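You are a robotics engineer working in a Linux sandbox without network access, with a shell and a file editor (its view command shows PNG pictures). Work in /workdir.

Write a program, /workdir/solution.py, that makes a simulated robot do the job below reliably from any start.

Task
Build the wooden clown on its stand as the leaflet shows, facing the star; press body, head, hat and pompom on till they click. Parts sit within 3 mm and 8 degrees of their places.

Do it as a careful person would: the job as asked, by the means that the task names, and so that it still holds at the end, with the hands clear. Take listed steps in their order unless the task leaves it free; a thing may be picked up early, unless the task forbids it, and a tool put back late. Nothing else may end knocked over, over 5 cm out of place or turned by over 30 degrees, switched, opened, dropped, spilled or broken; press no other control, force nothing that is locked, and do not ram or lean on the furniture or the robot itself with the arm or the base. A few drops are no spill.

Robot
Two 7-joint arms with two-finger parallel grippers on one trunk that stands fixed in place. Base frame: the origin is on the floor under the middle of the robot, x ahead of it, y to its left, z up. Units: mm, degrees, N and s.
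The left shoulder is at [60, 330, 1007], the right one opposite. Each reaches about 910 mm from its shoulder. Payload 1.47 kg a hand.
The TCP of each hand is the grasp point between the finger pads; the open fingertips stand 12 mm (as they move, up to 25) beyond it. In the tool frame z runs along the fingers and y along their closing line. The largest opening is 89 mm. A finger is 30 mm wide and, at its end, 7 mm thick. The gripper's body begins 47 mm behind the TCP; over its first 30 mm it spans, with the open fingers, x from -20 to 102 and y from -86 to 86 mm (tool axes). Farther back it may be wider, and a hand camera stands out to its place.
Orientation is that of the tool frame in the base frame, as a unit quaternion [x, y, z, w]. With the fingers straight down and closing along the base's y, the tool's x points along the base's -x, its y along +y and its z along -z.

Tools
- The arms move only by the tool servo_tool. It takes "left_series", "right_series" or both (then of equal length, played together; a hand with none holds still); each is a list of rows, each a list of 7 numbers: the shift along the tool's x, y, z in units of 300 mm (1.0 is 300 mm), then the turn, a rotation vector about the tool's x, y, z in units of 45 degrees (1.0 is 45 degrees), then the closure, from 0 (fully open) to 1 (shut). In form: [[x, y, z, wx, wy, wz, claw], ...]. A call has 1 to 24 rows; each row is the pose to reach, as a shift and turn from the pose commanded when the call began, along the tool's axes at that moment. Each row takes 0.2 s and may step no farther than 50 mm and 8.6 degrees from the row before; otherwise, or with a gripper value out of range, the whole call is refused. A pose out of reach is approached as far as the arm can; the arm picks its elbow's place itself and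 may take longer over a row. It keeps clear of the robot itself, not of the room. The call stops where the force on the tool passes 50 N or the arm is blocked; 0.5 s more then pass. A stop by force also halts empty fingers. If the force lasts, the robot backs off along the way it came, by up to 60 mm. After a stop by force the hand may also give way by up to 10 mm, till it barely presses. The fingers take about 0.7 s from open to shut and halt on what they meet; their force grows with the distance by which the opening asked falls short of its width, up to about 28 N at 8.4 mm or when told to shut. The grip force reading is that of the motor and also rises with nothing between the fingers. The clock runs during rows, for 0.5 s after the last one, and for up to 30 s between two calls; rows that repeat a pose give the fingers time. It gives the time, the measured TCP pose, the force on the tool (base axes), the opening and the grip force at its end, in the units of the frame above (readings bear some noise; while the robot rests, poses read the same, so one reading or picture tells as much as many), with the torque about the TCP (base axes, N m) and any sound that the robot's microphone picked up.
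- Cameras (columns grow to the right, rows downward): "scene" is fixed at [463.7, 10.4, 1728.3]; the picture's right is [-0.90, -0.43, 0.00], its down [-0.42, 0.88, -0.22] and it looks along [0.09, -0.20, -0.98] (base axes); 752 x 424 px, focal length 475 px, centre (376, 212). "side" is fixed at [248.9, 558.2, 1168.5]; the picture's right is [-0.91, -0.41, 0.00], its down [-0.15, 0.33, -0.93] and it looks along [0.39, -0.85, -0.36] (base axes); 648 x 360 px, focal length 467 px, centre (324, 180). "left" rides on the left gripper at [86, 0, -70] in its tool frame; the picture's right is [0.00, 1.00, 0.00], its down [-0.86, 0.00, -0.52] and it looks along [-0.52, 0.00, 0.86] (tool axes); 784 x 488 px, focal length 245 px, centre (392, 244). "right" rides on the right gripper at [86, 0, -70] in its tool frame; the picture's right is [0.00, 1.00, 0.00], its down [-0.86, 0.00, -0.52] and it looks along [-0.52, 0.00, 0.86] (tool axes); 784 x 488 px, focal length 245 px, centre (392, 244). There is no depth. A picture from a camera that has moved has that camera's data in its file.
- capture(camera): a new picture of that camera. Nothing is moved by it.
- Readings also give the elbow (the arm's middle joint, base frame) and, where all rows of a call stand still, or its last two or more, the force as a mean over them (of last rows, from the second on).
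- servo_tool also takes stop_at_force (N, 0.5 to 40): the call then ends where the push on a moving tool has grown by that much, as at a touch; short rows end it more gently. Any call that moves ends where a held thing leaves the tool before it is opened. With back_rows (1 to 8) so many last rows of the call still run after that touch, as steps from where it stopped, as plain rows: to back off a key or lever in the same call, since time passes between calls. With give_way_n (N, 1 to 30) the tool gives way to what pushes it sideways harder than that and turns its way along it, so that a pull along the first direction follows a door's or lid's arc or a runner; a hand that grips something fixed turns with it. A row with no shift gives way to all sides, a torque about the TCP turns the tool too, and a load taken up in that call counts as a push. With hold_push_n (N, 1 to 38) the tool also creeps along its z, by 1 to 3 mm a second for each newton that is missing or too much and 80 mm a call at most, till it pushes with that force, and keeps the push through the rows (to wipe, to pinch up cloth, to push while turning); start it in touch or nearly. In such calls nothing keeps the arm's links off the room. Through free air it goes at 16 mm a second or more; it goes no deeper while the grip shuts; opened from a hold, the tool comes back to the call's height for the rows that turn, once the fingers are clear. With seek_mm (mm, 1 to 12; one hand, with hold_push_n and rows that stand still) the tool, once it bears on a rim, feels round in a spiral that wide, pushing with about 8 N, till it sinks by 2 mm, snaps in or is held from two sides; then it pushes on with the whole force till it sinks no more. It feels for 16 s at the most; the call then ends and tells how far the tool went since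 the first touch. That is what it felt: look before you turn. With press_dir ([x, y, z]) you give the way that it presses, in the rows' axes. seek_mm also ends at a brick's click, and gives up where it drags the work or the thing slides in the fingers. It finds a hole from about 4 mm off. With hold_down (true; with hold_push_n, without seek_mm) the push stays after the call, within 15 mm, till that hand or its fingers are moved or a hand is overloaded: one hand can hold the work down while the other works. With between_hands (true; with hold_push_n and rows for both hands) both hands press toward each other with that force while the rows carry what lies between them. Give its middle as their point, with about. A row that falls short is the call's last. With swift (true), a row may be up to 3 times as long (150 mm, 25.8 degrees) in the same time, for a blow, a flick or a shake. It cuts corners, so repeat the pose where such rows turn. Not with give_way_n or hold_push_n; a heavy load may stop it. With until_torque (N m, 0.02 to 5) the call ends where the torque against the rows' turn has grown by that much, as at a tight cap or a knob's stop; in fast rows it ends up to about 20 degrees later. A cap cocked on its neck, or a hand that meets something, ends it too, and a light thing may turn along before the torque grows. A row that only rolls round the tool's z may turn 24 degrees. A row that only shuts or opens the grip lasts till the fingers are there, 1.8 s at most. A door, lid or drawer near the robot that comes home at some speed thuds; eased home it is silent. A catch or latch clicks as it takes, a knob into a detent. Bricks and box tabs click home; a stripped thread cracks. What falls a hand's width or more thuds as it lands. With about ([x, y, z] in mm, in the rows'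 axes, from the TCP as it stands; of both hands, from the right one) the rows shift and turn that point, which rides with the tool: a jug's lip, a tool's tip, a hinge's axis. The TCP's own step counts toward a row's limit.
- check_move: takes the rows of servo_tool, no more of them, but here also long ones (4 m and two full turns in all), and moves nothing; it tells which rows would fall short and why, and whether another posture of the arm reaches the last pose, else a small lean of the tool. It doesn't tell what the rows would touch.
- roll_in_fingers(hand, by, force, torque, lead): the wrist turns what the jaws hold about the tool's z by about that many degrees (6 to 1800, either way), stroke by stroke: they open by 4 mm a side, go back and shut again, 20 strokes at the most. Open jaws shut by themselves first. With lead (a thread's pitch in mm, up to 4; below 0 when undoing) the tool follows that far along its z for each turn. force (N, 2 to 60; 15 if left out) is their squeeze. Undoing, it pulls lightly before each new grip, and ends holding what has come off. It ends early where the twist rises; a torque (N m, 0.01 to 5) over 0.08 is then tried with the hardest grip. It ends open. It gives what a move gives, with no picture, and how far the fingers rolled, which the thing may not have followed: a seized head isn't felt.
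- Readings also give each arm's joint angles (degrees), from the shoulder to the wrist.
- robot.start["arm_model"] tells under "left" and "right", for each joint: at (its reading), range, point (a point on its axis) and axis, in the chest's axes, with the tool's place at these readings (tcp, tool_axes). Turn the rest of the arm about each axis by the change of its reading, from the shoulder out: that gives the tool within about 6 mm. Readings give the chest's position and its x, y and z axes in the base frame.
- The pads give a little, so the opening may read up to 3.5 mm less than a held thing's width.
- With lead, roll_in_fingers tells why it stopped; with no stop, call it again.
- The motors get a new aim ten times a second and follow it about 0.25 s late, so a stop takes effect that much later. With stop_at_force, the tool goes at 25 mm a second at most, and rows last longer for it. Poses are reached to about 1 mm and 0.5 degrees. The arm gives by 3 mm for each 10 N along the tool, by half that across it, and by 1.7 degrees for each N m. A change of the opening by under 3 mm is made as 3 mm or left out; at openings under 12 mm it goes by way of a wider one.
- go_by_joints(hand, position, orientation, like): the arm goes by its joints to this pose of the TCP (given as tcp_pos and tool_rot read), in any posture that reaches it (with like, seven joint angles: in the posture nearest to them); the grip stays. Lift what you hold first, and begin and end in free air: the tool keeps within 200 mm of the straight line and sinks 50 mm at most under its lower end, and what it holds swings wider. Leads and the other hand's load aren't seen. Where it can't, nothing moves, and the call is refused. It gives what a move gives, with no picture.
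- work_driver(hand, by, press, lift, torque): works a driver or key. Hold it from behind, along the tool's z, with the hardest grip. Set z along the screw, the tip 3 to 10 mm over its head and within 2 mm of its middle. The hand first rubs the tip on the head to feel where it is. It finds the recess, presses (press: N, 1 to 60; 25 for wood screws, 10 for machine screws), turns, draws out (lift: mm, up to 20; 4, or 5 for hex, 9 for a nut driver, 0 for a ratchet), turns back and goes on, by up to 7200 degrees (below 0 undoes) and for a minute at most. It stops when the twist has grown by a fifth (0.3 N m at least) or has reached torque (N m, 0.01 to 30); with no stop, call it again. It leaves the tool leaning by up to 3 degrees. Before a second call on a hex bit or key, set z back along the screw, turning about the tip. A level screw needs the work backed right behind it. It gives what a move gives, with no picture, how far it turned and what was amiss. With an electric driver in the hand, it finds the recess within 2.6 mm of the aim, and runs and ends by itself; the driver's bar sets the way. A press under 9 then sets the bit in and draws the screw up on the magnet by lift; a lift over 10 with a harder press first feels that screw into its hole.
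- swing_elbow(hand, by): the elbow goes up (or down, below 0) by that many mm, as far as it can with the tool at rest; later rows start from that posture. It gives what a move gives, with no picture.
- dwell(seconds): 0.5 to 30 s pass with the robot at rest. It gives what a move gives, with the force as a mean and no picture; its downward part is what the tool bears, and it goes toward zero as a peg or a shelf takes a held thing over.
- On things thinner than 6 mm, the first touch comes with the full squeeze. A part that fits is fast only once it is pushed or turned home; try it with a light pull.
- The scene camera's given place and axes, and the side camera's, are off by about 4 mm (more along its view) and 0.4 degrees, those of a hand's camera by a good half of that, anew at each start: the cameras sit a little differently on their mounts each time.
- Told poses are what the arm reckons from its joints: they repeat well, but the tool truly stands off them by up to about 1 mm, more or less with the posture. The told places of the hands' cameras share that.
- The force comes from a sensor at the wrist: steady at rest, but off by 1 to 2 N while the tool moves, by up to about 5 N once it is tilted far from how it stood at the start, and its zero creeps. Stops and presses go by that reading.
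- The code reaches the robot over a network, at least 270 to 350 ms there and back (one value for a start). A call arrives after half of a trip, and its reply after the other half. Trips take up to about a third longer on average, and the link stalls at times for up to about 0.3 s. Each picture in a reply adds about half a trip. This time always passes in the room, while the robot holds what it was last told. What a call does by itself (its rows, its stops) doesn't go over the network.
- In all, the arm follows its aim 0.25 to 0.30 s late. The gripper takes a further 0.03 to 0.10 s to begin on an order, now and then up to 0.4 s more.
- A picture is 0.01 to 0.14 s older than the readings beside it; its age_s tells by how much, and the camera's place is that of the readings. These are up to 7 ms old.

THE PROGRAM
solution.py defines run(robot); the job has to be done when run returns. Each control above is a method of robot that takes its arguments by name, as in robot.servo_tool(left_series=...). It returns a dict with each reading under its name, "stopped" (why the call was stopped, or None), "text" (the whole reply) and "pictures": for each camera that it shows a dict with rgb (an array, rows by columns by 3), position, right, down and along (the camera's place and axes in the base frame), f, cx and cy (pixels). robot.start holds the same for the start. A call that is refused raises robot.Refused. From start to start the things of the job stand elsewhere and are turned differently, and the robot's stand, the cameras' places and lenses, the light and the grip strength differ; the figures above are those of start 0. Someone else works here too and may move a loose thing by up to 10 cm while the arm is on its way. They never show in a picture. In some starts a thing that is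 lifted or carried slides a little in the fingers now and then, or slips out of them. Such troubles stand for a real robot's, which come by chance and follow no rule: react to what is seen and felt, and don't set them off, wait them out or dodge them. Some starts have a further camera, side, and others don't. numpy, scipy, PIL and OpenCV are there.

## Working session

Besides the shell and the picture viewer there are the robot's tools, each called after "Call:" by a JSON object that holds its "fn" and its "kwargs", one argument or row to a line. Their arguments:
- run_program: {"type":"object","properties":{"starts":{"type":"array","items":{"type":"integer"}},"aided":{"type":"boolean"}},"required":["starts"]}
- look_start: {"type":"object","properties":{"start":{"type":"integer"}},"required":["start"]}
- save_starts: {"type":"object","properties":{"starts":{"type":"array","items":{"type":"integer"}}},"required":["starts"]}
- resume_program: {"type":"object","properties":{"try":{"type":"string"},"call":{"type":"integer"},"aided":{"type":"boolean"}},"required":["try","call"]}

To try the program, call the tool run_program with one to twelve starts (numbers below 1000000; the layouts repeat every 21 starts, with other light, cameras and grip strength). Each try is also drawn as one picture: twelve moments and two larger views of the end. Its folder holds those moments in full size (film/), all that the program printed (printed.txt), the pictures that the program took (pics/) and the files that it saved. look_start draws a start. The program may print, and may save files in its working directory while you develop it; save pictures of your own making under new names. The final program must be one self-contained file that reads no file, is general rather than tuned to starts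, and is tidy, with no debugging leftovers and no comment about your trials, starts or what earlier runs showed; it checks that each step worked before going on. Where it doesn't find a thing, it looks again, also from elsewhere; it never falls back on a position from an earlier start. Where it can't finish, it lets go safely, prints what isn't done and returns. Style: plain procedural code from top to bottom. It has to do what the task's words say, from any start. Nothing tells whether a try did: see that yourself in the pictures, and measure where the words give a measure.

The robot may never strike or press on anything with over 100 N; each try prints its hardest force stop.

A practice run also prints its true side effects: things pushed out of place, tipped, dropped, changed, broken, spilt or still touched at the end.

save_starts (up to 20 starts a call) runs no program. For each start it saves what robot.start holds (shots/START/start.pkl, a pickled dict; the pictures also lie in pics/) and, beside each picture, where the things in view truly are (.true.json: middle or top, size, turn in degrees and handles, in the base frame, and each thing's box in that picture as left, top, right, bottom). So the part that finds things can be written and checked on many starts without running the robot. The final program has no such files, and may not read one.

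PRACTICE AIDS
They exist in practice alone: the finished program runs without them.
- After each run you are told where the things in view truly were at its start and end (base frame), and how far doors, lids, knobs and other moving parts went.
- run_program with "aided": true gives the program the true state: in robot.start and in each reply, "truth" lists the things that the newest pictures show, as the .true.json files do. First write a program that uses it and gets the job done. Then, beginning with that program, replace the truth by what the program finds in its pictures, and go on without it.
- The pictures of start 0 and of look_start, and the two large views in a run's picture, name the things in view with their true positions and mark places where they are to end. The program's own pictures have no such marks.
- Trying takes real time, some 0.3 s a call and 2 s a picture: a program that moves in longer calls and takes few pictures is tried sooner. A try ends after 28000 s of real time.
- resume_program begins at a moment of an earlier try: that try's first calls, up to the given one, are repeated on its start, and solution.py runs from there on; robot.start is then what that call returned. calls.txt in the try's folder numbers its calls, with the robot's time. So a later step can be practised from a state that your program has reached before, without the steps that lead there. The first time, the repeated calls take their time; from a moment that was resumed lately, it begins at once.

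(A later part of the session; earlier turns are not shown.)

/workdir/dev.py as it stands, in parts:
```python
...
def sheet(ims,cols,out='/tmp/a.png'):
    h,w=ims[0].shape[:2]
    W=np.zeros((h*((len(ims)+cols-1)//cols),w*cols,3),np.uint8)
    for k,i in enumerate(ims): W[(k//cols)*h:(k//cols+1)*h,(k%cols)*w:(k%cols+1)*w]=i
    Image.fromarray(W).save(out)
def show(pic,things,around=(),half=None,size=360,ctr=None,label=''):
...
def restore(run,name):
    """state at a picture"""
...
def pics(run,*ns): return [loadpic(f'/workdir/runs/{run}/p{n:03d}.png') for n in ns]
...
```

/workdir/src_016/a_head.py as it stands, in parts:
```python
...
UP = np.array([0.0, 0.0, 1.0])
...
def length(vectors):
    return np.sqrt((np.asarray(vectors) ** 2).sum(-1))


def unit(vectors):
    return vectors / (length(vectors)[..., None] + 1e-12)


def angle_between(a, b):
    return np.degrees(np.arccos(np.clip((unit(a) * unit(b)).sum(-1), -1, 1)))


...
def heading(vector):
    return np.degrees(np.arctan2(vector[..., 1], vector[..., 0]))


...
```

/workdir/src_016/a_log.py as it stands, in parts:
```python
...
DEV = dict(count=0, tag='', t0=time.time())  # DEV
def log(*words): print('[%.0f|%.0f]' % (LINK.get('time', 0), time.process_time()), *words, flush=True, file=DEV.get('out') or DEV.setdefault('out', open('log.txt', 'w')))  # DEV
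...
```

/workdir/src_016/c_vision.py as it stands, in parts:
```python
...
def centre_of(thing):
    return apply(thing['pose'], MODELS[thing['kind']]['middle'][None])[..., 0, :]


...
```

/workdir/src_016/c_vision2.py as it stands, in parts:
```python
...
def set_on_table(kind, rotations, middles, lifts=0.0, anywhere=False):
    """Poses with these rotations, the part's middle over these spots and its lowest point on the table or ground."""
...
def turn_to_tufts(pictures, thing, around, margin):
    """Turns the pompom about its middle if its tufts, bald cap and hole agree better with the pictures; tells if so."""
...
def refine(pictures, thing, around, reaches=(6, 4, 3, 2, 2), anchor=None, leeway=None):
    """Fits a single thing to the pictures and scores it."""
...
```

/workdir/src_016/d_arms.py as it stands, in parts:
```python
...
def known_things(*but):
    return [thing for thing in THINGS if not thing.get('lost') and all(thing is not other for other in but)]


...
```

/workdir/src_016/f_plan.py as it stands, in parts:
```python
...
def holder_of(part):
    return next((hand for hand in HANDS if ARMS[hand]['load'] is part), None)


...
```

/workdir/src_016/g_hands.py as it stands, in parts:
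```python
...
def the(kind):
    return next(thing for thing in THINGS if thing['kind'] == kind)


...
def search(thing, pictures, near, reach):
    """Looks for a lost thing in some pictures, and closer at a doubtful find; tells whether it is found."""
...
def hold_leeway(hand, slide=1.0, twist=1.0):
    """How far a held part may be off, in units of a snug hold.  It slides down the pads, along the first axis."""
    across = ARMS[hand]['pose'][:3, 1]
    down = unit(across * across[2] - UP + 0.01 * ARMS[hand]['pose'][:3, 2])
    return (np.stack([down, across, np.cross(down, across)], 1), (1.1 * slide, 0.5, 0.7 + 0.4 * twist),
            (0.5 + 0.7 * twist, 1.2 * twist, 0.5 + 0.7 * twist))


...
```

```bash
cd /workdir && ./lg 016_start20 0 1350 | cut -c1-130; ./lg 016_start20 1 1380 1640 | grep -v "route\|plan\|fitted" | cut -c1-200
```

```text
[1370|181] == hair mount left tilt 45 
[1417|185] SEAT hair side 0.4 height -0.9 tilt 2.6 spin 0.0 None TRUE [ -0. -2. 165.] tilt 3 yaw -78
[1417|186] == hat pick right tilt 45 
[1439|187] == hat mount right tilt 45 
[1489|193] HEARD snap
[1489|193] pressed F [-0.4 0. 5. ] moved [ 0.9 -0.8 -1.7] asked [-0.1 -0.2 -6.6] CLICK
[1493|193] SEAT hat side 0.5 height -0.6 tilt 1.3 spin 0.0 None TRUE [ -0. -1. 186.] tilt 1 yaw 157
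[1525|198] == pompom pick right tilt 23 
[1541|198] == pompom mount right tilt 75 
[1583|203] SETBACK the pompom missed its peg
[1583|203] == pompom mount right tilt 75 
[1632|207] SETBACK the pompom missed its peg
[1632|207] == pompom mount right tilt 75 
[1672|211] SETBACK the pompom missed its peg
[1672|227] == pompom set down right tilt 11 
[1726|232] == pompom pick left tilt 25 
[1751|233] == pompom mount left tilt 60 
[1786|237] SETBACK the pompom missed its peg
[1786|237] == pompom mount left tilt 60 
[1826|241] SETBACK the pompom missed its peg
[1826|241] == pompom mount left tilt 60 
[1862|245] SETBACK the pompom missed its peg
[1862|263] == pompom set down left tilt 60 
[1932|291] == balloon pick right tilt 44 
[1969|291] SETBACK the balloon is not where it was
[1992|293] found again balloon [665.8 116.1 822.3] score 1.90 <err [ 2.9 -1.7 -1.3] tilt 7/12 yaw 0>
[1992|304] == balloon pick right tilt 38 
[2027|304] == balloon mount right tilt 45 
[2064|309] SETBACK the balloon missed its peg
[2064|309] == balloon mount right tilt 49 
[2126|319] SETBACK the balloon missed its peg
[2126|319] == balloon mount right tilt 50 
[2176|323] SEAT balloon side 2.0 height 2.1 tilt 3.3 spin 0.0 None TRUE [ -19.2 -126.7 61. ] tilt 4 yaw -178
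[2176|347] == balloon pick right tilt 48 
[2217|347] == balloon mount right tilt 45 
[2258|351] SETBACK the balloon missed its peg
[2258|351] == balloon mount right tilt 45 
[2303|356] SEAT balloon side 0.4 height 1.5 tilt 0.7 spin 0.0 None TRUE [ 145.6 -139.6 59. ] tilt 17 yaw 166
[2303|378] == balloon pick left tilt 44 
[2344|379] SETBACK the balloon is not where it was
[2362|380] found again balloon [549.4 135.1 820.4] score 1.87 <err [ 0.2 -0.7 -0.4] tilt 17/17 yaw 0>
[2362|392] == balloon pick right tilt 43 
[2396|392] == balloon mount right tilt 60 
[2436|396] SETBACK the balloon missed its peg
[2436|397] == balloon mount right tilt 60 
[2483|401] SEAT balloon side 4.2 height 1.9 tilt 6.3 spin 0.0 is off its peg TRUE [ -19.1 -122.7 61. ] tilt 5 yaw 60
[2509|402] SEAT balloon side 0.8 height 2.5 tilt 4.8 spin 0.0 sits askew TRUE [ -19.1 -122.7 61. ] tilt 5 yaw 60
[2558|408] SEAT balloon side 0.3 height 2.2 tilt 3.2 spin 0.0 None TRUE [ -25.2 -124.6 61. ] tilt 4 yaw 60
[2558|410] == pompom shove left tilt 35 width None
[2595|414] found again pompom [549.5 -42.8 746.7] score 1.74 <err [-0.5 0.2 -0.1] tilt 0/0 yaw 0>
[2617|419] == pompom pick right tilt 33 
[2636|419] == pompom mount right tilt 75 
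[2677|423] SETBACK the pompom missed its peg
[2677|423] == pompom mount right tilt 75 
[2707|425] SETBACK the pompom has slid in the fingers
[2707|426] == pompom mount right tilt 32 
[2752|429] HEARD snap
[2752|429] pressed F [0.1 0.7 9.2] moved [ 1.5 -0.3 -2.8] asked [ -0.7 -0.1 -13.2] CLICK
[2757|429] SEAT pompom side 0.6 height -0.9 tilt 0.1 spin 0.0 None TRUE [ -3. 0.1 203. ] tilt 2 yaw 51
[2757|438] == balloon pick right tilt 42 
[2789|438] == balloon mount right tilt 45 
[2831|443] SEAT balloon side 1.0 height 1.5 tilt 4.9 spin 0.0 None TRUE [40.4 24.3 60. ] tilt 5 yaw 128
[2863|448] SEAT balloon side 0.4 height 1.1 tilt 4.8 spin 0.0 None TRUE [40.4 24.3 60. ] tilt 5 yaw 128
[2863|449] SEAT head side 0.2 height -1.4 tilt 0.3 spin 0.5 None TRUE [ -1.1 -3. 151. ] tilt 2 yaw 0
[2863|449] SEAT shoe side 0.5 height -0.1 tilt 1.0 spin 1.0 None TRUE [15.8 -9.3 20. ] tilt 0 yaw 0
[2863|449] SEAT shoe side 0.6 height -0.3 tilt 0.8 spin 0.3 None TRUE [-15.2 -9.7 20. ] tilt 0 yaw 0
[2863|449] SEAT arm side 0.3 height -0.2 tilt 4.0 spin 4.9 sits askew TRUE [ 38. 1.3 100. ] tilt 6 yaw 4
[2863|450] SEAT arm side 0.4 height 0.5 tilt 3.8 spin 1.0 None TRUE [-38. -0.3 100. ] tilt 5 yaw -178
[2863|450] SEAT pompom side 0.4 height -0.1 tilt 0.0 spin 0.0 is off its peg TRUE [ -2. 0. 203.] tilt 2 yaw 51
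[2884|453] SEAT arm side 0.2 height 0.5 tilt 4.4 spin 5.0 sits askew TRUE [ 38. 1.3 100. ] tilt 6 yaw 4
[2946|459] SEAT arm side 0.4 height 0.6 tilt 4.0 spin 0.7 None TRUE [ 38. 0.3 100. ] tilt 5 yaw 0
[2961|460] SEAT pompom side 0.3 height -0.8 tilt 0.3 spin 0.0 None TRUE [ -2. -1. 203.] tilt 2 yaw 51
[1382|182] still there? stand support 0.42 of 15 moved [-0.1 0.4 -0. ] [-0. 0. 0.1] <err [-0.9 -0.7 -0.1] tilt 0/0 yaw -0>
[1398|184] hold hair 3 support 0.84 of 262 score 1.56 shift [ 0.7 -0. 0.6] turn [0.2 1.5 0.2] <err [-0.4 -0.8 -0.6] tilt 1/0 yaw 0> 
[1398|184] line up: shift [-0.9 -0. -9.8] swing 1.9
[1402|184] hold hair 2 support 0.90 of 161 score 1.69 shift [-0. 0.2 0.2] turn [-1. 1.1 -0.6] <err [-0.9 -0.3 -0.7] tilt 2/2 yaw 0> 
[1402|185] line up: shift [-0.3 -0.5 0.6] swing 2.7
[1411|185] hold hair 2 support 0.89 of 146 score 1.62 shift [ 0.4 0.1 -0.3] turn [ 1.1 -1.5 0.7] <err [-0.4 -0.9 -0.6] tilt 2/4 yaw 0> 
[1411|185] descended hair side 0.6 height 0.4 of 0 tilt 1.4 spin 0.0 hand [ 0.2 -0.6 0.4] F [-0.2 -2.6 3.2]
[1417|185] SEAT hair side 0.4 height -0.9 tilt 2.6 spin 0.0 None TRUE [ -0. -2. 165.] size [44.0, 44.0, 8.0] tilt 3 yaw -78
[1417|186] == hat pick right tilt 45 width 29.0
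[1430|187] still there? hat support 0.63 of 243 moved [ 0.3 0.1 -0. ] [-0. 0. 0.3] <err [-0.1 0.8 0.1] tilt 0/0 yaw 0>
[1437|187] gripped hat opening 28.8 of 29.0
[1439|187] hold hat 1 support 0.68 of 305 score 0.79 shift [ 0.9 -0.1 -0.1] turn [-0.1 0. -0.1] <err [-0.2 0.2 0.7] tilt 0/0 yaw 0> 
[1439|187] == hat mount right tilt 45 width 29.0
[1452|188] still there? stand support 0.72 of 27 moved [0.1 0.3 0. ] [-0. -0. 0.2] <err [-1. 0.2 -0.1] tilt 0/0 yaw -0>
[1470|191] hold hat 3 support 0.81 of 594 score 1.11 shift [ 0.6 -0. -0. ] turn [-0.1 -0.2 -0.1] <err [-0.3 0. -0.1] tilt 1/0 yaw 0> 
[1470|191] line up: shift [ 0.9 -1.1 -10.8] swing 0.7
[1474|192] hold hat 2 support 0.80 of 542 score 1.05 shift [ 0. 0. -0.1] turn [ 0. -0.1 0. ] <err [-0.1 -0.2 0.3] tilt 1/1 yaw 0> 
[1474|192] line up: shift [ 0.5 -0.8 -0. ] swing 0.4
[1483|192] hold hat 2 support 0.86 of 522 score 1.17 shift [0.1 0. 0. ] turn [-0. 0.1 -0. ] <err [-0.1 -0.4 -0.1] tilt 1/1 yaw 0> 
[1483|193] descended hat side 0.7 height 1.4 of 0 tilt 0.5 spin 0.0 hand [-0.6 -0.5 1.3] F [-2.6 0.2 3.2]
[1489|193] HEARD snap
[1489|193] pressed F [-0.4 0. 5. ] moved [ 0.9 -0.8 -1.7] asked [-0.1 -0.2 -6.6] CLICK
[1493|193] SEAT hat side 0.5 height -0.6 tilt 1.3 spin 0.0 None TRUE [ -0. -1. 186.] size [29.0, 29.0, 33.0] tilt 1 yaw 157
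[1525|197] tufts by 55 votes 2.06 against 1.64
[1525|198] inspected pompom score 1.49 <err [-0.9 -0.5 0.1] tilt 52/0 yaw 0>
[1525|198] == pompom pick right tilt 23 width 17.0
[1534|198] still there? pompom support 0.90 of 46 moved [-0.3 -0. 0. ] [ 0. -0. 0.2] <err [-1.2 -0.5 0.2] tilt 52/0 yaw 0>
[1540|198] gripped pompom opening 16.8 of 17.0
[1541|198] hold pompom 1 support 0.71 of 37 score 1.01 shift [0.5 0.1 0.5] turn [ 0. -0. 0.] <err [-0.9 -0.1 -0. ] tilt 52/0 yaw 0> 
[1541|198] == pompom mount right tilt 75 width 17.0
[1549|199] still there? stand support 0.00 of 0 moved [0. 0. 0.] [0. 0. 0.] <err [-0.9 0.1 -0. ] tilt 0/0 yaw -0>
[1570|201] hold pompom 3 support 0.54 of 83 score 0.77 shift [-0.3 -0. 0.5] turn [-0. -0.1 -0.2] <err [-1.2 -0.1 -1. ] tilt 0/52 yaw 0> 
[1570|201] line up: shift [-0.3 -0.8 -9.3] swing 0.5
[1572|202] hold pompom 2 support 0.68 of 50 score 1.03 shift [0.4 0. 0.2] turn [0. 0.1 0.2] <err [-0.6 0. -0.8] tilt 0/52 yaw 0> 
[1572|202] line up: shift [ 0.1 -0. 0.3] swing 0.2
[1580|202] hold pompom 2 support 0.74 of 49 score 1.16 shift [-0.3 -0.1 -0.4] turn [ 0. -0. 0.] <err [-0.6 -0.1 -1. ] tilt 0/52 yaw 0> 
[1580|203] descended pompom side 0.5 height 7.6 of 0 tilt 0.2 spin 0.0 hand [ 0.1 -0. 7.6] F [-4.6 1.5 2.9]
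[1583|203] SETBACK the pompom missed its peg
[1583|203] == pompom mount right tilt 75 width 17.0
[1591|203] still there? stand support 0.00 of 0 moved [0. 0. 0.] [0. 0. 0.] <err [-0.9 -0.4 -0.1] tilt 0/0 yaw -0>
[1617|205] hold pompom 3 support 0.56 of 80 score 0.86 shift [-0.4 -0. 0.4] turn [-0. -0.2 -0.1] <err [-0.3 -0.5 -1.3] tilt 1/51 yaw 0> 
[1617|206] line up: shift [-0.5 0.2 -8.9] swing 0.8
[1621|206] hold pompom 2 support 0.71 of 51 score 1.14 shift [ 0.4 0.1 -0.5] turn [0. 0.2 0.1] <err [-0.5 0.4 -1.6] tilt 0/52 yaw 0> 
[1621|206] line up: shift [ 0.6 0.8 -1.1] swing 0.3
[1629|206] hold pompom 2 support 0.69 of 52 score 1.14 shift [-0.1 0. 0.1] turn [ 0. -0.1 0.1] <err [-0.7 -0. -1.3] tilt 0/52 yaw 0> 
[1629|207] descended pompom side 1.2 height 7.5 of 0 tilt 0.1 spin 0.0 hand [-0.4 0.1 7.4] F [-4.5 1.7 3. ]
[1632|207] SETBACK the pompom missed its peg
[1632|207] == pompom mount right tilt 75 width 17.0
[1640|207] still there? stand support 0.00 of 0 moved [0. 0. 0.] [0. 0. 0.] <err [-1.2 -0.4 -0.2] tilt 0/0 yaw -1>
```

```bash
cd /workdir && ./lg 016_start20 1 1672 1790 | grep -v "route\|plan\|fitted" | cut -c1-180; ./lg 016_start20 1 2027 2176 | grep -v "route\|plan\|hold" | cut -c1-180; ./lg 016_start20 1 2590 2755 | grep  "insp\|tufts\|hold\|desc" | cut -c1-180; grep -h -A6 '"pompom"' shots/*/pics/000_scene.true.json | grep -c tilt; ./py - <<'EOF'
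import json,glob
S=set()
for f in glob.glob('/workdir/shots/*/pics/*.true.json'):
    d=json.load(open(f)); d=d if isinstance(d,list) else d.get('things',d)
    for t in d:
        if t['name']=='pompom': S.add((t['tilt'],t['centre'][2]))
print(S)
EOF
```

```text
[1672|211] SETBACK the pompom missed its peg
[1672|227] == pompom set down right tilt 11 width 17.0
[1701|228] hold pompom 1 support 0.78 of 37 score 1.14 shift [-0. -0.1 0.1] turn [ 0. -0.1 0. ] <err [-0.9 0.5 -1.1] tilt 64/12 yaw 0> 
[1708|228] still there? pompom support 0.78 of 46 moved [-2. 0.9 0. ] [ 0. -0. 0.2] <err [0.1 0.8 0.8] tilt 64/0 yaw 0>
[1726|231] tufts by 35 votes 1.78 against 1.43
[1726|232] inspected pompom score 1.47 <err [-0.1 0.8 -0.1] tilt 35/0 yaw 0>
[1726|232] == pompom pick left tilt 25 width 17.0
[1742|232] still there? pompom support 0.89 of 42 moved [-0.1 -0.2 0. ] [-0. -0. -0.4] <err [-0.2 0.6 -0.1] tilt 35/0 yaw 0>
[1749|232] gripped pompom opening 16.8 of 17.0
[1751|233] hold pompom 1 support 0.63 of 36 score 0.89 shift [ 0.3 -0. 0.3] turn [-0. -0. 0.] <err [-0.1 0.6 -0.1] tilt 36/0 yaw 0> 
[1751|233] == pompom mount left tilt 60 width 17.0
[1757|233] still there? stand support 0.59 of 10 moved [-0.3 0.3 0. ] [ 0. 0. -0.2] <err [-1.1 0.2 -0.2] tilt 0/0 yaw -0>
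[1774|235] hold pompom 3 support 0.80 of 79 score 1.10 shift [0.1 0.2 0.2] turn [ 0.1 -0. 0.1] <err [-0.8 -0.1 -0.5] tilt 1/35 yaw 0> 
[1774|235] line up: shift [ 0.2 1. -9.9] swing 0.7
[1776|236] hold pompom 2 support 0.74 of 64 score 1.01 shift [-0.1 -0.1 0.2] turn [-0.1 -0. -0.2] <err [-0.5 -0.4 -1. ] tilt 0/36 yaw 0> 
[1776|236] line up: shift [-0.1 -0.2 -0.2] swing 0.4
[1783|236] hold pompom 2 support 0.73 of 58 score 1.00 shift [-0.2 -0.1 0. ] turn [0.1 0.2 0.2] <err [-0.4 -0.2 -0.4] tilt 0/36 yaw 0> 
[1783|237] descended pompom side 0.2 height 7.9 of 0 tilt 0.1 spin 0.0 hand [ 1.1 -0.8 8.1] F [ 0.3 -0.8 1.7]
[1786|237] SETBACK the pompom missed its peg
[1786|237] == pompom mount left tilt 60 width 17.0
[2027|304] == balloon mount right tilt 45 width 26.7
[2030|304] still there? stand support 0.92 of 86 moved [-0.1 0.4 -0. ] [0. 0. 0.] <err [-1. 0.2 -0.4] tilt 0/0 yaw -0>
[2049|308] fitted balloon 0.95/300 <err [-0.3 -0.2 -0.3] tilt 5/5 yaw 0> stand 0.90/255 <err [-0.9 0. -0.4] tilt 0/0 yaw -0> rack 0.97/235 
[2049|308] line up: shift [ -0.4 0.9 -11.2] swing 5.0
[2053|308] fitted balloon 0.95/199 <err [ 0.3 -0. -0.1] tilt 0/0 yaw 0> stand 0.91/171 <err [-0.9 0. -0.4] tilt 0/0 yaw -0> rack 0.96/111 
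[2053|308] line up: shift [ 0.9 0.9 -0.7] swing 0.5
[2061|309] fitted balloon 0.95/196 <err [ 0.7 -0. 0.6] tilt 1/1 yaw 0> stand 0.91/173 <err [-1. -0.1 -0.4] tilt 0/0 yaw -0> rack 0.96/111 
[2061|309] descended balloon side 1.9 height 14.3 of 0 tilt 0.6 spin 0.0 hand [-0.9 0.3 14.5] F [-2. 1.5 0.9]
[2064|309] SETBACK the balloon missed its peg
[2064|309] == balloon mount right tilt 49 width 26.7
[2096|316] still there? stand support 0.83 of 24 moved [-0.1 0.3 -0. ] [0. 0. 0.1] <err [-1.1 0.2 -0.4] tilt 0/0 yaw -0>
[2111|318] fitted balloon 0.94/323 <err [0. 0.6 0.1] tilt 1/1 yaw 0> stand 0.79/105 <err [-1.1 0.1 -0.3] tilt 0/0 yaw -0> rack 0.92/155 
[2111|318] line up: shift [ 0.6 0.1 -10. ] swing 0.8
[2115|318] fitted balloon 0.95/206 <err [0.7 0.4 0.6] tilt 1/0 yaw 0> stand 0.69/58 <err [-1.1 0.4 -0.4] tilt 0/0 yaw -0> rack 0.93/133 
[2115|318] line up: shift [ 1. 0.2 -0.4] swing 0.7
[2123|319] fitted balloon 0.95/202 <err [0.5 0.2 0.6] tilt 1/2 yaw 0> stand 0.67/60 <err [-1.2 0.2 -0.3] tilt 0/0 yaw -0> rack 0.94/133 
[2123|319] descended balloon side 1.5 height 14.3 of 0 tilt 1.1 spin 0.0 hand [ 0.1 -0.5 15. ] F [-2.7 1.6 2.6]
[2126|319] SETBACK the balloon missed its peg
[2126|319] == balloon mount right tilt 50 width 26.7
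[2142|320] still there? stand support 0.93 of 82 moved [ 0.4 0.1 -0. ] [ 0. -0. -0.1] <err [-0.8 0.3 -0.3] tilt 0/0 yaw -0>
[2159|322] fitted balloon 0.94/253 <err [-0. 0.5 0.2] tilt 2/1 yaw 0> stand 0.92/186 <err [-0.8 0.1 -0.4] tilt 0/0 yaw -0> rack 0.94/233 
[2159|322] line up: shift [-0.1 0.5 -9.3] swing 1.3
[2162|323] fitted balloon 0.95/132 <err [-0.9 -0.1 -0.3] tilt 1/0 yaw 0> stand 0.94/100 <err [-0.9 -0.2 -0.4] tilt 0/0 yaw -0> rack 0.94/97 
[2162|323] line up: shift [-0.3 -0.2 -0.5] swing 0.7
[2171|323] fitted balloon 0.96/115 <err [-1.1 0.8 -0.4] tilt 1/1 yaw 0> stand 0.95/108 <err [-1.2 0.2 -0.5] tilt 0/0 yaw -0> rack 0.91/62 
[2171|323] descended balloon side 1.9 height 2.1 of 0 tilt 0.3 spin 0.0 hand [-0.5 0.3 2.1] F [-2.2 1. 1.2]
[2176|323] fitted balloon 0.97/164 <err [0. 0.7 0.1] tilt 4/4 yaw 0> stand 0.94/133 <err [-0.6 -0. -0.5] tilt 0/0 yaw -0> rack 0.96/133 
[2176|323] SEAT balloon side 2.0 height 2.1 tilt 3.3 spin 0.0 None TRUE [ -19.2 -126.7 61. ] size [27.0, 27.0, 115.0] tilt 4 yaw -178
[2176|335] move balloon {10: np.float64(2.431392895329389), -75: np.float64(1.872902858720537)}
[2176|347] == balloon pick right tilt 48 width 26.7
[2617|418] tufts by 44 votes 1.84 against 1.53
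[2617|418] inspected pompom score 1.54 <err [-0.6 0.1 -0.1] tilt 42/0 yaw 0>
[2636|419] hold pompom 1 support 0.73 of 36 score 1.13 shift [0.4 0.1 0.2] turn [0. 0. 0.] <err [-1.2 0.5 0.5] tilt 42/0 yaw 0> 
[2664|422] hold pompom 3 support 0.62 of 101 score 0.76 shift [-0.1 0.1 0.8] turn [-0. -0.1 -0.1] <err [-0.3 -0.2 -0.7] tilt 1/42 yaw 0> 
[2667|422] hold pompom 2 support 0.64 of 61 score 0.87 shift [-0.3 0.1 -0.5] turn [-0. 0.1 -0.2] <err [-1. -0.7 -1.3] tilt 0/42 yaw 0> 
[2674|423] hold pompom 2 support 0.74 of 60 score 1.05 shift [ 0.4 -0.3 -0.4] turn [ 0.1 -0.2 0.3] <err [-0.7 0.1 -1.1] tilt 1/42 yaw 0> 
[2674|423] descended pompom side 1.0 height 7.1 of 0 tilt 0.6 spin 0.0 hand [-0.3 0.5 6.8] F [-4.8 0.7 2.9]
[2707|425] tufts by 54 votes 2.02 against 0.30
[2707|425] hold pompom 3 support 0.76 of 111 score 1.17 shift [ 1.4 -0.3 1.1] turn [ 1.2 43.7 8.3] <err [-0.3 -0.3 -0.7] tilt 44/41 yaw 0> LOOSE SLID 
[2732|427] hold pompom 3 support 0.70 of 127 score 1.02 shift [-0.2 -0.1 0.4] turn [ 0.2 -0.2 0.1] <err [-0.7 -0.4 -0.8] tilt 1/7 yaw 0> 
[2736|428] hold pompom 2 support 0.72 of 66 score 0.83 shift [ 0.2 0. -0.5] turn [-0.2 0.1 -0.1] <err [-0.1 0.2 -1. ] tilt 0/7 yaw 0> 
[2743|428] hold pompom 2 support 0.61 of 57 score 0.92 shift [ 0. -0.2 0.9] turn [-0.1 0. -0. ] <err [-0.3 1.1 -1.7] tilt 0/7 yaw 0> 
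[2743|429] descended pompom side 0.9 height -0.0 of 0 tilt 0.4 spin 0.0 hand [-0.8 0.6 0.8] F [-2. -0.3 3.5]
20
{(0, 748.0)}
```

```bash
cd /workdir && cat pom.py | head -50; grep -h -B1 "inspected pompom" runs/016*/log.txt | grep -v "^--\|picture\|settle" | cut -c1-120; ./lg 016_start10 1 1340 1700 | grep -v "route\|plan\|fitted" | cut -c1-170
```

```text
from dev import *
# collect close pompom pictures
rows=[]
for run in sorted(glob.glob('runs/01[345]_start*')):
    for f in sorted(glob.glob(run+'/p[0-9]*.pkl')):
        s=pickle.load(open(f,'rb'))
        if 'pompom' not in s['tag']: continue
        t=[t for t in s['truth'] or [] if t['name']=='pompom']
        if not t: continue
        d=length(np.array(t[0]['centre'])-s['pose'][:3,3])
        rows.append((run[5:],int(f[-7:-4]),s['hand'],s['tag'],round(d),t[0]['tilt'],t[0]['centre'],t[0]['size'],any(v is not None for v in s['loads'].values())))
pickle.dump(rows,open('/tmp/pom.pkl','wb'))
from collections import Counter
print(len(rows),Counter((r[0],r[5]) for r in rows if not r[8]))
print(set(tuple(r[7]) for r in rows if r[5]==0))
[1356|180] inspected pompom score 1.50 <err [-0.2 -0.  -0.1] tilt 0/0 yaw 0>
[1374|178]   tufts by 49 votes 1.86 against 1.33
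[1374|178] inspected pompom score 1.37 <err [-0.3  0.  -0.1] tilt 49/0 yaw 0>
[1426|182]   tufts by 69 votes 1.78 against 1.06
[1426|182] inspected pompom score 1.43 <err [-0.8  0.1  0.3] tilt 70/0 yaw 0>
[1526|207] inspected pompom score 1.44 
[1602|232]   tufts by 138 votes 4.30 against -0.43
[1602|232] inspected pompom score 1.57 <err [-1.5 -2.5 -1.2] tilt 146/147 yaw 0>
[1679|258]   tufts by 107 votes 2.57 against 0.16
[1679|258] inspected pompom score 1.51 <err [-1.  -2.4 -0.5] tilt 112/108 yaw 0>
[1432|195] inspected pompom score 1.63 <err [-0.6  0.8 -0.1] tilt 0/0 yaw 0>
[1482|184]   tufts by 44 votes 2.13 against 1.82
[1482|184] inspected pompom score 1.43 <err [-1.2 -1.  -0.3] tilt 37/0 yaw 0>
[1525|197]   tufts by 55 votes 2.06 against 1.64
[1525|198] inspected pompom score 1.49 <err [-0.9 -0.5  0.1] tilt 52/0 yaw 0>
[1726|231]   tufts by 35 votes 1.78 against 1.43
[1726|232] inspected pompom score 1.47 <err [-0.1  0.8 -0.1] tilt 35/0 yaw 0>
[1932|267]   tufts by 42 votes 2.14 against 1.70
[1932|267] inspected pompom score 1.55 <err [-0.5  0.4 -0. ] tilt 38/0 yaw 0>
[2617|418]   tufts by 44 votes 1.84 against 1.53
[2617|418] inspected pompom score 1.54 <err [-0.6  0.1 -0.1] tilt 42/0 yaw 0>
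[1740|242] inspected pompom score 0.22 <err [44.8 67.2 -0.1] tilt 0/0 yaw 0>
[1777|249] inspected pompom score 1.16 <err [-0.5  0.7 -0.1] tilt 0/0 yaw 0>
[1514|191]   tufts by 54 votes 1.03 against 0.65
[1514|191] inspected pompom score 1.63 <err [0.1 1.2 0.8] tilt 44/0 yaw 0>
[1424|178]   tufts by 61 votes 2.23 against 1.48
[1424|178] inspected pompom score 1.25 <err [ 0.1 -0.4 -0.2] tilt 49/0 yaw 0>
[1324|171]   tufts by 71 votes 1.77 against 0.90
[1324|171] inspected pompom score 1.57 <err [0.6 0.3 0.2] tilt 73/0 yaw 0>
[1374|178] tufts by 49 votes 1.86 against 1.33
[1374|178] inspected pompom score 1.37 <err [-0.3 0. -0.1] tilt 49/0 yaw 0>
[1374|178] == pompom pick right tilt 26 width 17.0
[1391|179] still there? pompom support 0.89 of 43 moved [ 0.6 -2.1 0. ] [ 0.1 -0. 0.3] <err [ 0.2 -2.1 -0. ] tilt 48/0 yaw 0>
[1397|179] gripped pompom opening 0.0 of 17.0
[1400|179] SETBACK the right hand got no hold of the pompom
[1426|182] tufts by 69 votes 1.78 against 1.06
[1426|182] inspected pompom score 1.43 <err [-0.8 0.1 0.3] tilt 70/0 yaw 0>
[1426|199] == pompom pick left tilt 5 width 17.0
[1452|199] still there? pompom support 0.84 of 52 moved [ 0.1 0.7 -0. ] [-0.1 -0. -0.6] <err [-0.7 0.8 0.3] tilt 70/0 yaw 0>
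[1459|199] gripped pompom opening 16.9 of 17.0
[1461|199] hold pompom 1 support 0.67 of 49 score 0.97 shift [1. 0.1 0.8] turn [-0. 0. 0.1] <err [-0. 1.2 -0.7] tilt 70/0 yaw 0> 
[1461|199] == pompom set down left tilt 34 width 17.0
[1468|200] hold pompom 1 support 0.66 of 50 score 1.01 shift [0.8 0.1 0.6] turn [-0. 0. 0.] <err [-0. 0.4 -0.4] tilt 108/38 yaw 0> 
[1478|200] still there? pompom support 0.12 of 52 moved [ 1.3 0.2 -0. ] [ 0. -0. -0.1] 
[1478|200] SETBACK the pompom is not where it was
[1501|204] found again pompom [595.5 -69.3 746.6] score 1.59 
[1526|207] tufts by 172 votes 5.12 against -0.80
[1526|207] inspected pompom score 1.44 
[1526|227] == pompom pick right tilt 15 width 17.0
[1556|228] still there? pompom support 0.87 of 57 moved [-0.5 -1.3 0. ] [ 0. -0. 0.3] 
[1563|228] gripped pompom opening 16.6 of 17.0
[1565|228] hold pompom 1 support 0.83 of 53 score 1.16 shift [0.4 0.1 0.5] turn [ 0.1 -0.5 0. ] <err [-1.2 -3.1 -0. ] tilt 179/179 yaw 0> 
[1565|228] == pompom set down right tilt 49 width 17.0
[1568|228] hold pompom 1 support 0.78 of 53 score 1.35 shift [0.6 0.2 0.8] turn [-0. -0.4 0. ] <err [-0.5 -2.7 0.9] tilt 147/146 yaw 0> 
[1578|228] still there? pompom support 0.87 of 56 moved [ 1.2 -0. 0. ] [ 0.2 0. -0.3] <err [-0.8 -2.7 -0. ] tilt 146/147 yaw 0>
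[1602|232] tufts by 138 votes 4.30 against -0.43
[1602|232] inspected pompom score 1.57 <err [-1.5 -2.5 -1.2] tilt 146/147 yaw 0>
[1602|253] == pompom pick right tilt 56 width 17.0
[1634|254] still there? pompom support 0.77 of 55 moved [0.3 0.8 0. ] [ 0.4 -0. 0.3] <err [-1.2 -1.7 -1.2] tilt 146/147 yaw 0>
[1640|254] gripped pompom opening 17.3 of 17.0
[1642|254] hold pompom 1 support 0.78 of 56 score 1.44 shift [-0.1 -0. 0.2] turn [0. 0.1 0.1] <err [-1. -1.7 -1.5] tilt 146/147 yaw 0> 
[1642|254] == pompom set down right tilt 19 width 17.0
[1648|254] hold pompom 1 support 0.83 of 59 score 1.22 shift [ 1.8 0.1 -0.5] turn [ 0.2 10.2 0.4] <err [-0.2 -0.6 -1.2] tilt 119/110 yaw 0> LOOSE 
[1657|254] still there? pompom support 0.88 of 55 moved [-1.6 -2. 0. ] [ 0.7 -0.2 -0.3] <err [-1. -1.1 -0. ] tilt 109/108 yaw 0>
[1679|258] tufts by 107 votes 2.57 against 0.16
[1679|258] inspected pompom score 1.51 <err [-1. -2.4 -0.5] tilt 112/108 yaw 0>
[1679|259] == pompom pick right tilt 7 width 17.0
[1690|259] still there? pompom support 0.80 of 44 moved [-0. -0.8 0. ] [-0. -0. -0.1] <err [-1. -3.1 -0.5] tilt 112/108 yaw 0>
[1696|259] gripped pompom opening 16.9 of 17.0
[1698|259] hold pompom 1 support 0.81 of 41 score 1.29 shift [ 0.3 -0. 1. ] turn [-0. 0.1 0. ] <err [-1.4 -3.1 -1.1] tilt 112/108 yaw 0> 
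[1698|259] == pompom mount right tilt 105 width 17.0
```

```bash
cd /workdir && cat > pom2.py <<'EOF'
from dev import *
import re
# groups of pictures before each 'inspected pompom'
G=[]
for run in sorted(glob.glob('runs/01[456]_start*')):
    ps=[]
    for l in open(run+'/log.txt'):
        m=re.search(r'picture p(\d+)',l)
        if m: ps.append(int(m[1]))
        if 'inspected pompom' in l:
            g=[]
            for n in ps[-3:]:
                s=pickle.load(open(f'{run}/p{n:03d}.pkl','rb')); t=[t for t in s['truth'] or [] if t['name']=='pompom']
                if t and length(np.array(t[0]['centre'])-s['pose'][:3,3])<260: g.append(n); tt=t[0]
            if len(g)>=2: G.append((run[5:],g,tt))
pickle.dump(G,open('/tmp/pomg.pkl','wb'))
print([(r[2:],t['tilt']) for r,g,t in G])
ims=[]
for r,g,t in [x for x in G if x[0][:3]=='016' and x[2]['tilt']==0][:6]+[x for x in G if 30<x[2]['tilt']<80][:3]:
    for p in (pics(r,*g)*2)[:3]:
        ims.append(show(p,[],half=13,size=240,ctr=np.array(t['centre']),label='%s t%d d%.0f s%.0f'%(r[2:],t['tilt'],length(p['pose'][:3,3]-t['centre']),angle_between(t['centre']-p['pose'][:3,3],-UP))))
sheet(ims,6)
EOF
./py pom2.py
```

```text
[('4_start0', 0), ('4_start0', 0), ('4_start0', 0), ('5_start10', 107), ('5_start10', 147), ('5_start10', 108), ('5_start10', 108), ('5_start10', 108), ('5_start10', 108), ('5_start3', 54), ('6_start1', 0), ('6_start10', 0), ('6_start10', 0), ('6_start10', 147), ('6_start10', 108), ('6_start12', 0), ('6_start13', 0), ('6_start20', 0), ('6_start20', 0), ('6_start20', 0), ('6_start20', 0), ('6_start3', 0), ('6_start3', 0), ('6_start4', 0), ('6_start7', 0), ('6_start8', 0)]
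```

View /tmp/a.png

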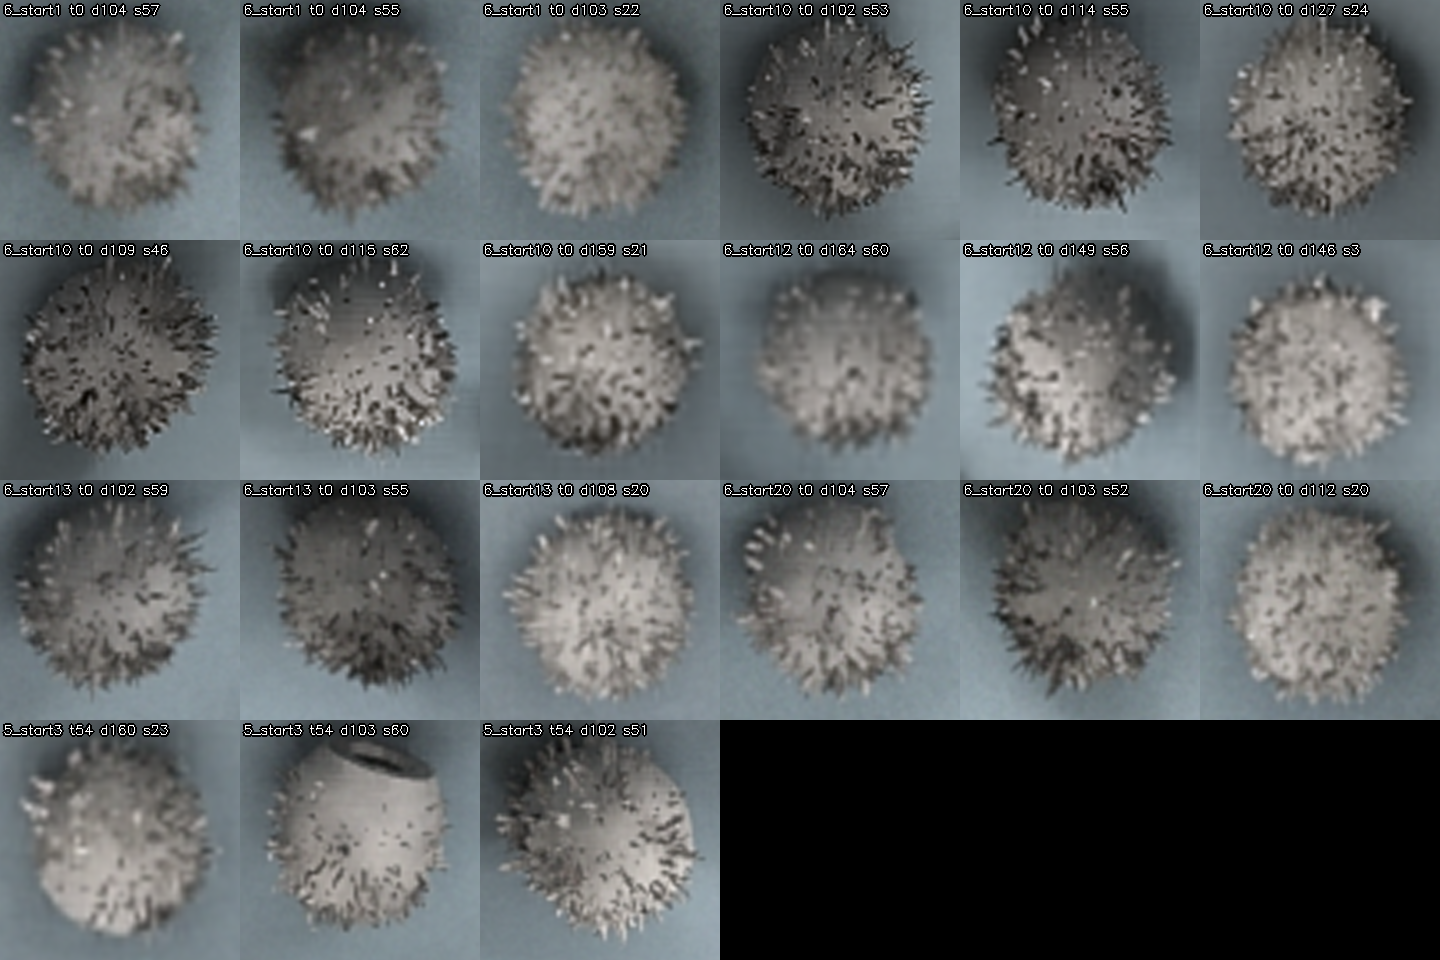

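```bash
cd /workdir && cat > pom3.py <<'EOF'
from dev import *
import re
DEV['out']=open('/dev/null','w')
for r,g,t in pickle.load(open('/tmp/pomg.pkl','rb')):
    restore(r,'p%03d'%g[-1]); P=pics(r,*g); part=the('pompom'); part['lost']=False
    th=dict(kind='pompom',pose=set_on_table('pompom',np.eye(3),np.array(t['centre']),anywhere=True)); around=[x for x in known_things(part) if x['pose'] is not None]
    refine(P,th,around); s0=th['support']; turn_to_tufts(P,th,around,0); v,w=DEV['votes']; tl=angle_between(w,UP)
    eye=sum(unit(p['pose'][:3,3]-t['centre']) for p in P[:2])
    print(r,'true',t['tilt'],'up %.2f'%v[0],' '.join('%d: %.2f az %4.0f'%(a,v[m].max()-v[0],(heading(w[m][v[m].argmax()])-heading(eye)+180)%360-180) for a in (54,108,147) for m in [abs(tl-a)<8]))
print('in hand')
for run in sorted(glob.glob('runs/016_start*')):
    ps=[]
    for l in open(run+'/log.txt'):
        m=re.search(r'picture p(\d+)',l)
        if m: ps.append(int(m[1]))
        m=re.search(r'hold pompom 3 .*tilt (\d+)/(\d+)',l)
        if m:
            r=run[5:]; restore(r,'p%03d'%ps[-1]); P=pics(r,*ps[-3:]); part=the('pompom'); h=holder_of(part); around=known_things(part)
            th=refine(P,dict(part),around,(4,3,2,2),h,hold_leeway(h)); turn_to_tufts(P,th,around,0); v,w=DEV['votes']
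            print(r,ps[-1],'believed %.0f true'%angle_between(part['pose'][:3,2],UP),m[2],'cur %.2f gain %.2f to %.0f'%(v[0],v.max()-v[0],angle_between(w[v.argmax()],UP)),'slopes',[int(angle_between(centre_of(part)-p['pose'][:3,3],-UP)) for p in P],'d',[int(length(centre_of(part)-p['pose'][:3,3])) for p in P])
EOF
./py pom3.py
```

```text
014_start0 true 0 up 0.00 54: 0.00 az   89 108: 0.00 az   61 147: 0.00 az -169
014_start0 true 0 up 0.00 54: 0.00 az   97 108: 0.00 az   69 147: 0.00 az -161
014_start0 true 0 up 0.00 54: 0.00 az  104 108: 0.00 az   76 147: 0.00 az -154
015_start10 true 107 up 0.13 54: 0.63 az  -13 108: 3.17 az   37 147: 0.06 az   44
015_start10 true 147 up -0.48 54: 0.21 az -149 108: 0.94 az  -84 147: 3.89 az  124
015_start10 true 108 up 0.28 54: 0.18 az   33 108: 1.73 az  125 147: -0.33 az  -35
015_start10 true 108 up -0.37 54: 0.56 az   -6 108: 4.07 az  -98 147: 0.59 az   39
015_start10 true 108 up -0.31 54: 0.41 az  -18 108: 4.75 az -110 147: -0.10 az   70
015_start10 true 108 up 0.08 54: 0.29 az  138 108: 1.91 az  108 147: -0.02 az   83
015_start3 true 54 up 0.29 54: 1.26 az  175 108: 0.16 az  117 147: -1.00 az -140
016_start1 true 0 up 1.69 54: 0.16 az  -57 108: -0.91 az  -65 147: -2.83 az  -22
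016_start10 true 0 up 1.35 54: 0.54 az -107 108: -0.54 az  -49 147: -2.79 az  -32
016_start10 true 0 up 1.00 54: 0.66 az -115 108: -0.21 az   43 147: -1.75 az -177
016_start10 true 147 up -0.39 54: 0.48 az  104 108: 0.87 az -139 147: 4.62 az   74
016_start10 true 108 up 0.17 54: 0.42 az  -19 108: 2.37 az   54 147: -0.26 az   46
016_start12 true 0 up 1.17 54: 0.07 az  -38 108: -0.56 az    7 147: -2.10 az   17
016_start13 true 0 up 1.80 54: 0.31 az  -92 108: -1.01 az  -40 147: -3.22 az  -42
016_start20 true 0 up 1.66 54: 0.41 az -174 108: -1.10 az  -81 147: -3.29 az  151
016_start20 true 0 up 1.45 54: 0.31 az -179 108: -1.43 az   64 147: -2.92 az  -24
016_start20 true 0 up 1.66 54: 0.47 az  133 108: -0.71 az  -44 147: -3.26 az  -22
016_start20 true 0 up 1.45 54: 0.27 az -128 108: -0.29 az  -48 147: -2.66 az -111
016_start3 true 0 up 1.56 54: 0.44 az   44 108: 0.24 az   19 147: -0.41 az    4
016_start3 true 0 up 1.79 54: 0.10 az -160 108: -0.74 az  -75 147: -3.02 az  -12
016_start4 true 0 up 0.67 54: 0.39 az   77 108: -0.52 az   32 147: -1.28 az  -23
016_start7 true 0 up 1.52 54: 0.74 az  -92 108: -0.49 az  -57 147: -2.54 az  -47
016_start8 true 0 up 0.96 54: 0.78 az  -83 108: -0.45 az  -68 147: -2.45 az   47
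in hand
016_start1 210 believed 0 true 0 cur 1.19 gain 0.05 to 17 slopes [86, 97, 1] d [107, 109, 132]
016_start10 236 believed 1 true 5 cur 1.15 gain 0.32 to 16 slopes [110, 32, 55] d [143, 91, 131]
016_start12 219 believed 0 true 0 cur 0.93 gain 0.28 to 33 slopes [99, 93, 2] d [113, 167, 136]
016_start13 218 believed 0 true 37 cur 0.28 gain 1.96 to 62 slopes [98, 74, 32] d [109, 104, 133]
016_start13 222 believed 0 true 8 cur 0.81 gain 0.09 to 76 slopes [109, 99, 12] d [248, 241, 132]
016_start20 227 believed 0 true 52 cur 0.35 gain 0.27 to 53 slopes [90, 90, 28] d [123, 170, 131]
016_start20 235 believed 1 true 51 cur 0.41 gain 0.28 to 27 slopes [67, 92, 28] d [125, 166, 131]
016_start20 243 believed 0 true 52 cur 0.59 gain 0.16 to 58 slopes [93, 34, 29] d [103, 158, 132]
016_start20 258 believed 0 true 35 cur 0.81 gain 0.03 to 11 slopes [111, 111, 12] d [173, 171, 131]
016_start20 266 believed 0 true 36 cur 0.70 gain 0.10 to 49 slopes [87, 83, 13] d [198, 130, 132]
016_start20 278 believed 0 true 35 cur 0.60 gain 0.17 to 49 slopes [83, 112, 12] d [188, 114, 131]
016_start20 380 believed 1 true 42 cur 0.44 gain 0.33 to 38 slopes [91, 105, 28] d [102, 124, 130]
016_start20 388 believed 0 true 41 cur 0.27 gain 1.72 to 54 slopes [70, 93, 28] d [97, 103, 131]
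016_start20 392 believed 0 true 7 cur 0.91 gain 0.22 to 28 slopes [65, 92, 16] d [96, 103, 131]
016_start3 248 believed 0 true 0 cur 1.37 gain 0.05 to 17 slopes [86, 106, 2] d [123, 109, 130]
016_start4 232 believed 0 true 45 cur 0.29 gain 1.96 to 49 slopes [88, 79, 25] d [101, 123, 138]
016_start4 236 believed 0 true 9 cur 1.07 gain 0.37 to 60 slopes [79, 82, 26] d [141, 151, 138]
016_start7 208 believed 0 true 49 cur -0.12 gain 1.97 to 49 slopes [79, 104, 46] d [98, 107, 136]
016_start7 212 believed 0 true 9 cur 0.87 gain 0.02 to 8 slopes [85, 93, 9] d [103, 104, 136]
016_start7 220 believed 0 true 8 cur 0.84 gain 0.78 to 21 slopes [103, 85, 8] d [107, 101, 136]
016_start8 202 believed 0 true 73 cur 0.17 gain 0.72 to 81 slopes [24, 91, 43] d [99, 109, 131]
016_start8 210 believed 0 true 9 cur 0.89 gain 0.23 to 47 slopes [78, 101, 23] d [104, 112, 130]
```

```bash
cd /workdir && ./lg 016_start11 0 560 1400 | cut -c1-200; grep -n "move balloon" runs/016_start11/log.txt | cut -c1-150
```

```text
[571|93] SETBACK the body is not seen in the left hand
[592|96] found again body [ 645.1 -179.7 758.7] score 1.72 <err [-0.2 0.4 -0.2] tilt 90/90 yaw 0>
[606|105] == body pick right tilt 17 
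[630|106] == body pass left tilt 30 
[663|108] == body mount left tilt 30 
[716|113] HEARD snap
[716|113] pressed F [-2.5 1.1 11.1] moved [-0.1 -0.7 -1.1] asked [ -2.3 1.1 -13.2] CLICK
[721|113] SEAT body side 0.2 height 0.3 tilt 0.2 spin 0.3 None TRUE [ 0. 0. 97.] tilt 0 yaw 0
[750|129] SETBACK no hand gets at the arm
[750|147] == balloon pick right tilt 41 
[797|148] == balloon mount right tilt 45 
[802|148] SETBACK the balloon slipped out of the right hand
[824|150] found again balloon [726.8 126.6 823.7] score 1.72 <err [ 1. 2. -0.1] tilt 3/5 yaw 0>
[836|159] == balloon pick right tilt 40 
[864|159] == balloon mount right tilt 45 
[902|164] SEAT balloon side 2.0 height 2.0 tilt 11.8 spin 0.0 None TRUE [-154.2 -49.7 61. ] tilt 12 yaw 39
[902|178] == arm shove right tilt 54 width None
[967|182] found again arm [758.9 -43.5 747.2] score 1.68 <err [-0. -1.9 0.8] tilt 99/90 yaw 1>
[995|199] SETBACK no hand gets at the arm
[995|213] == arm shove right tilt 44 width None
[1068|217] found again arm [758.7 -21.7 747.3] score 1.60 <err [ 0.8 -1. 0.3] tilt 91/90 yaw 1>
[1107|234] SETBACK no hand gets at the arm
[1142|241] == arm pick right tilt 13 
[1164|241] == arm pass left tilt 45 
[1189|244] == arm mount left tilt 45 
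[1240|250] SETBACK the arm missed its peg
[1240|252] == arm pass right tilt 116 
[1269|256] SETBACK the arm has slid in the fingers
[1269|257] == arm mount left tilt 46 
[1301|260] SETBACK the arm has slid in the fingers
[1301|263] == arm pass right tilt 105 
[1333|268] SETBACK the arm has slid in the fingers
[1381|275] found again arm [ 625.2 -165.1 747.4] score 1.69 <err [0.2 1.1 0.5] tilt 93/90 yaw -0>
[1381|289] SETBACK no hand gets at the arm
[1381|303] SETBACK no hand gets at the arm
[1381|315] SETBACK no hand gets at the arm
741:[750|141] move balloon {10: np.float64(8.974666643864824), -75: np.float64(inf)}
```

View /workdir/runs/016_start11/film.png

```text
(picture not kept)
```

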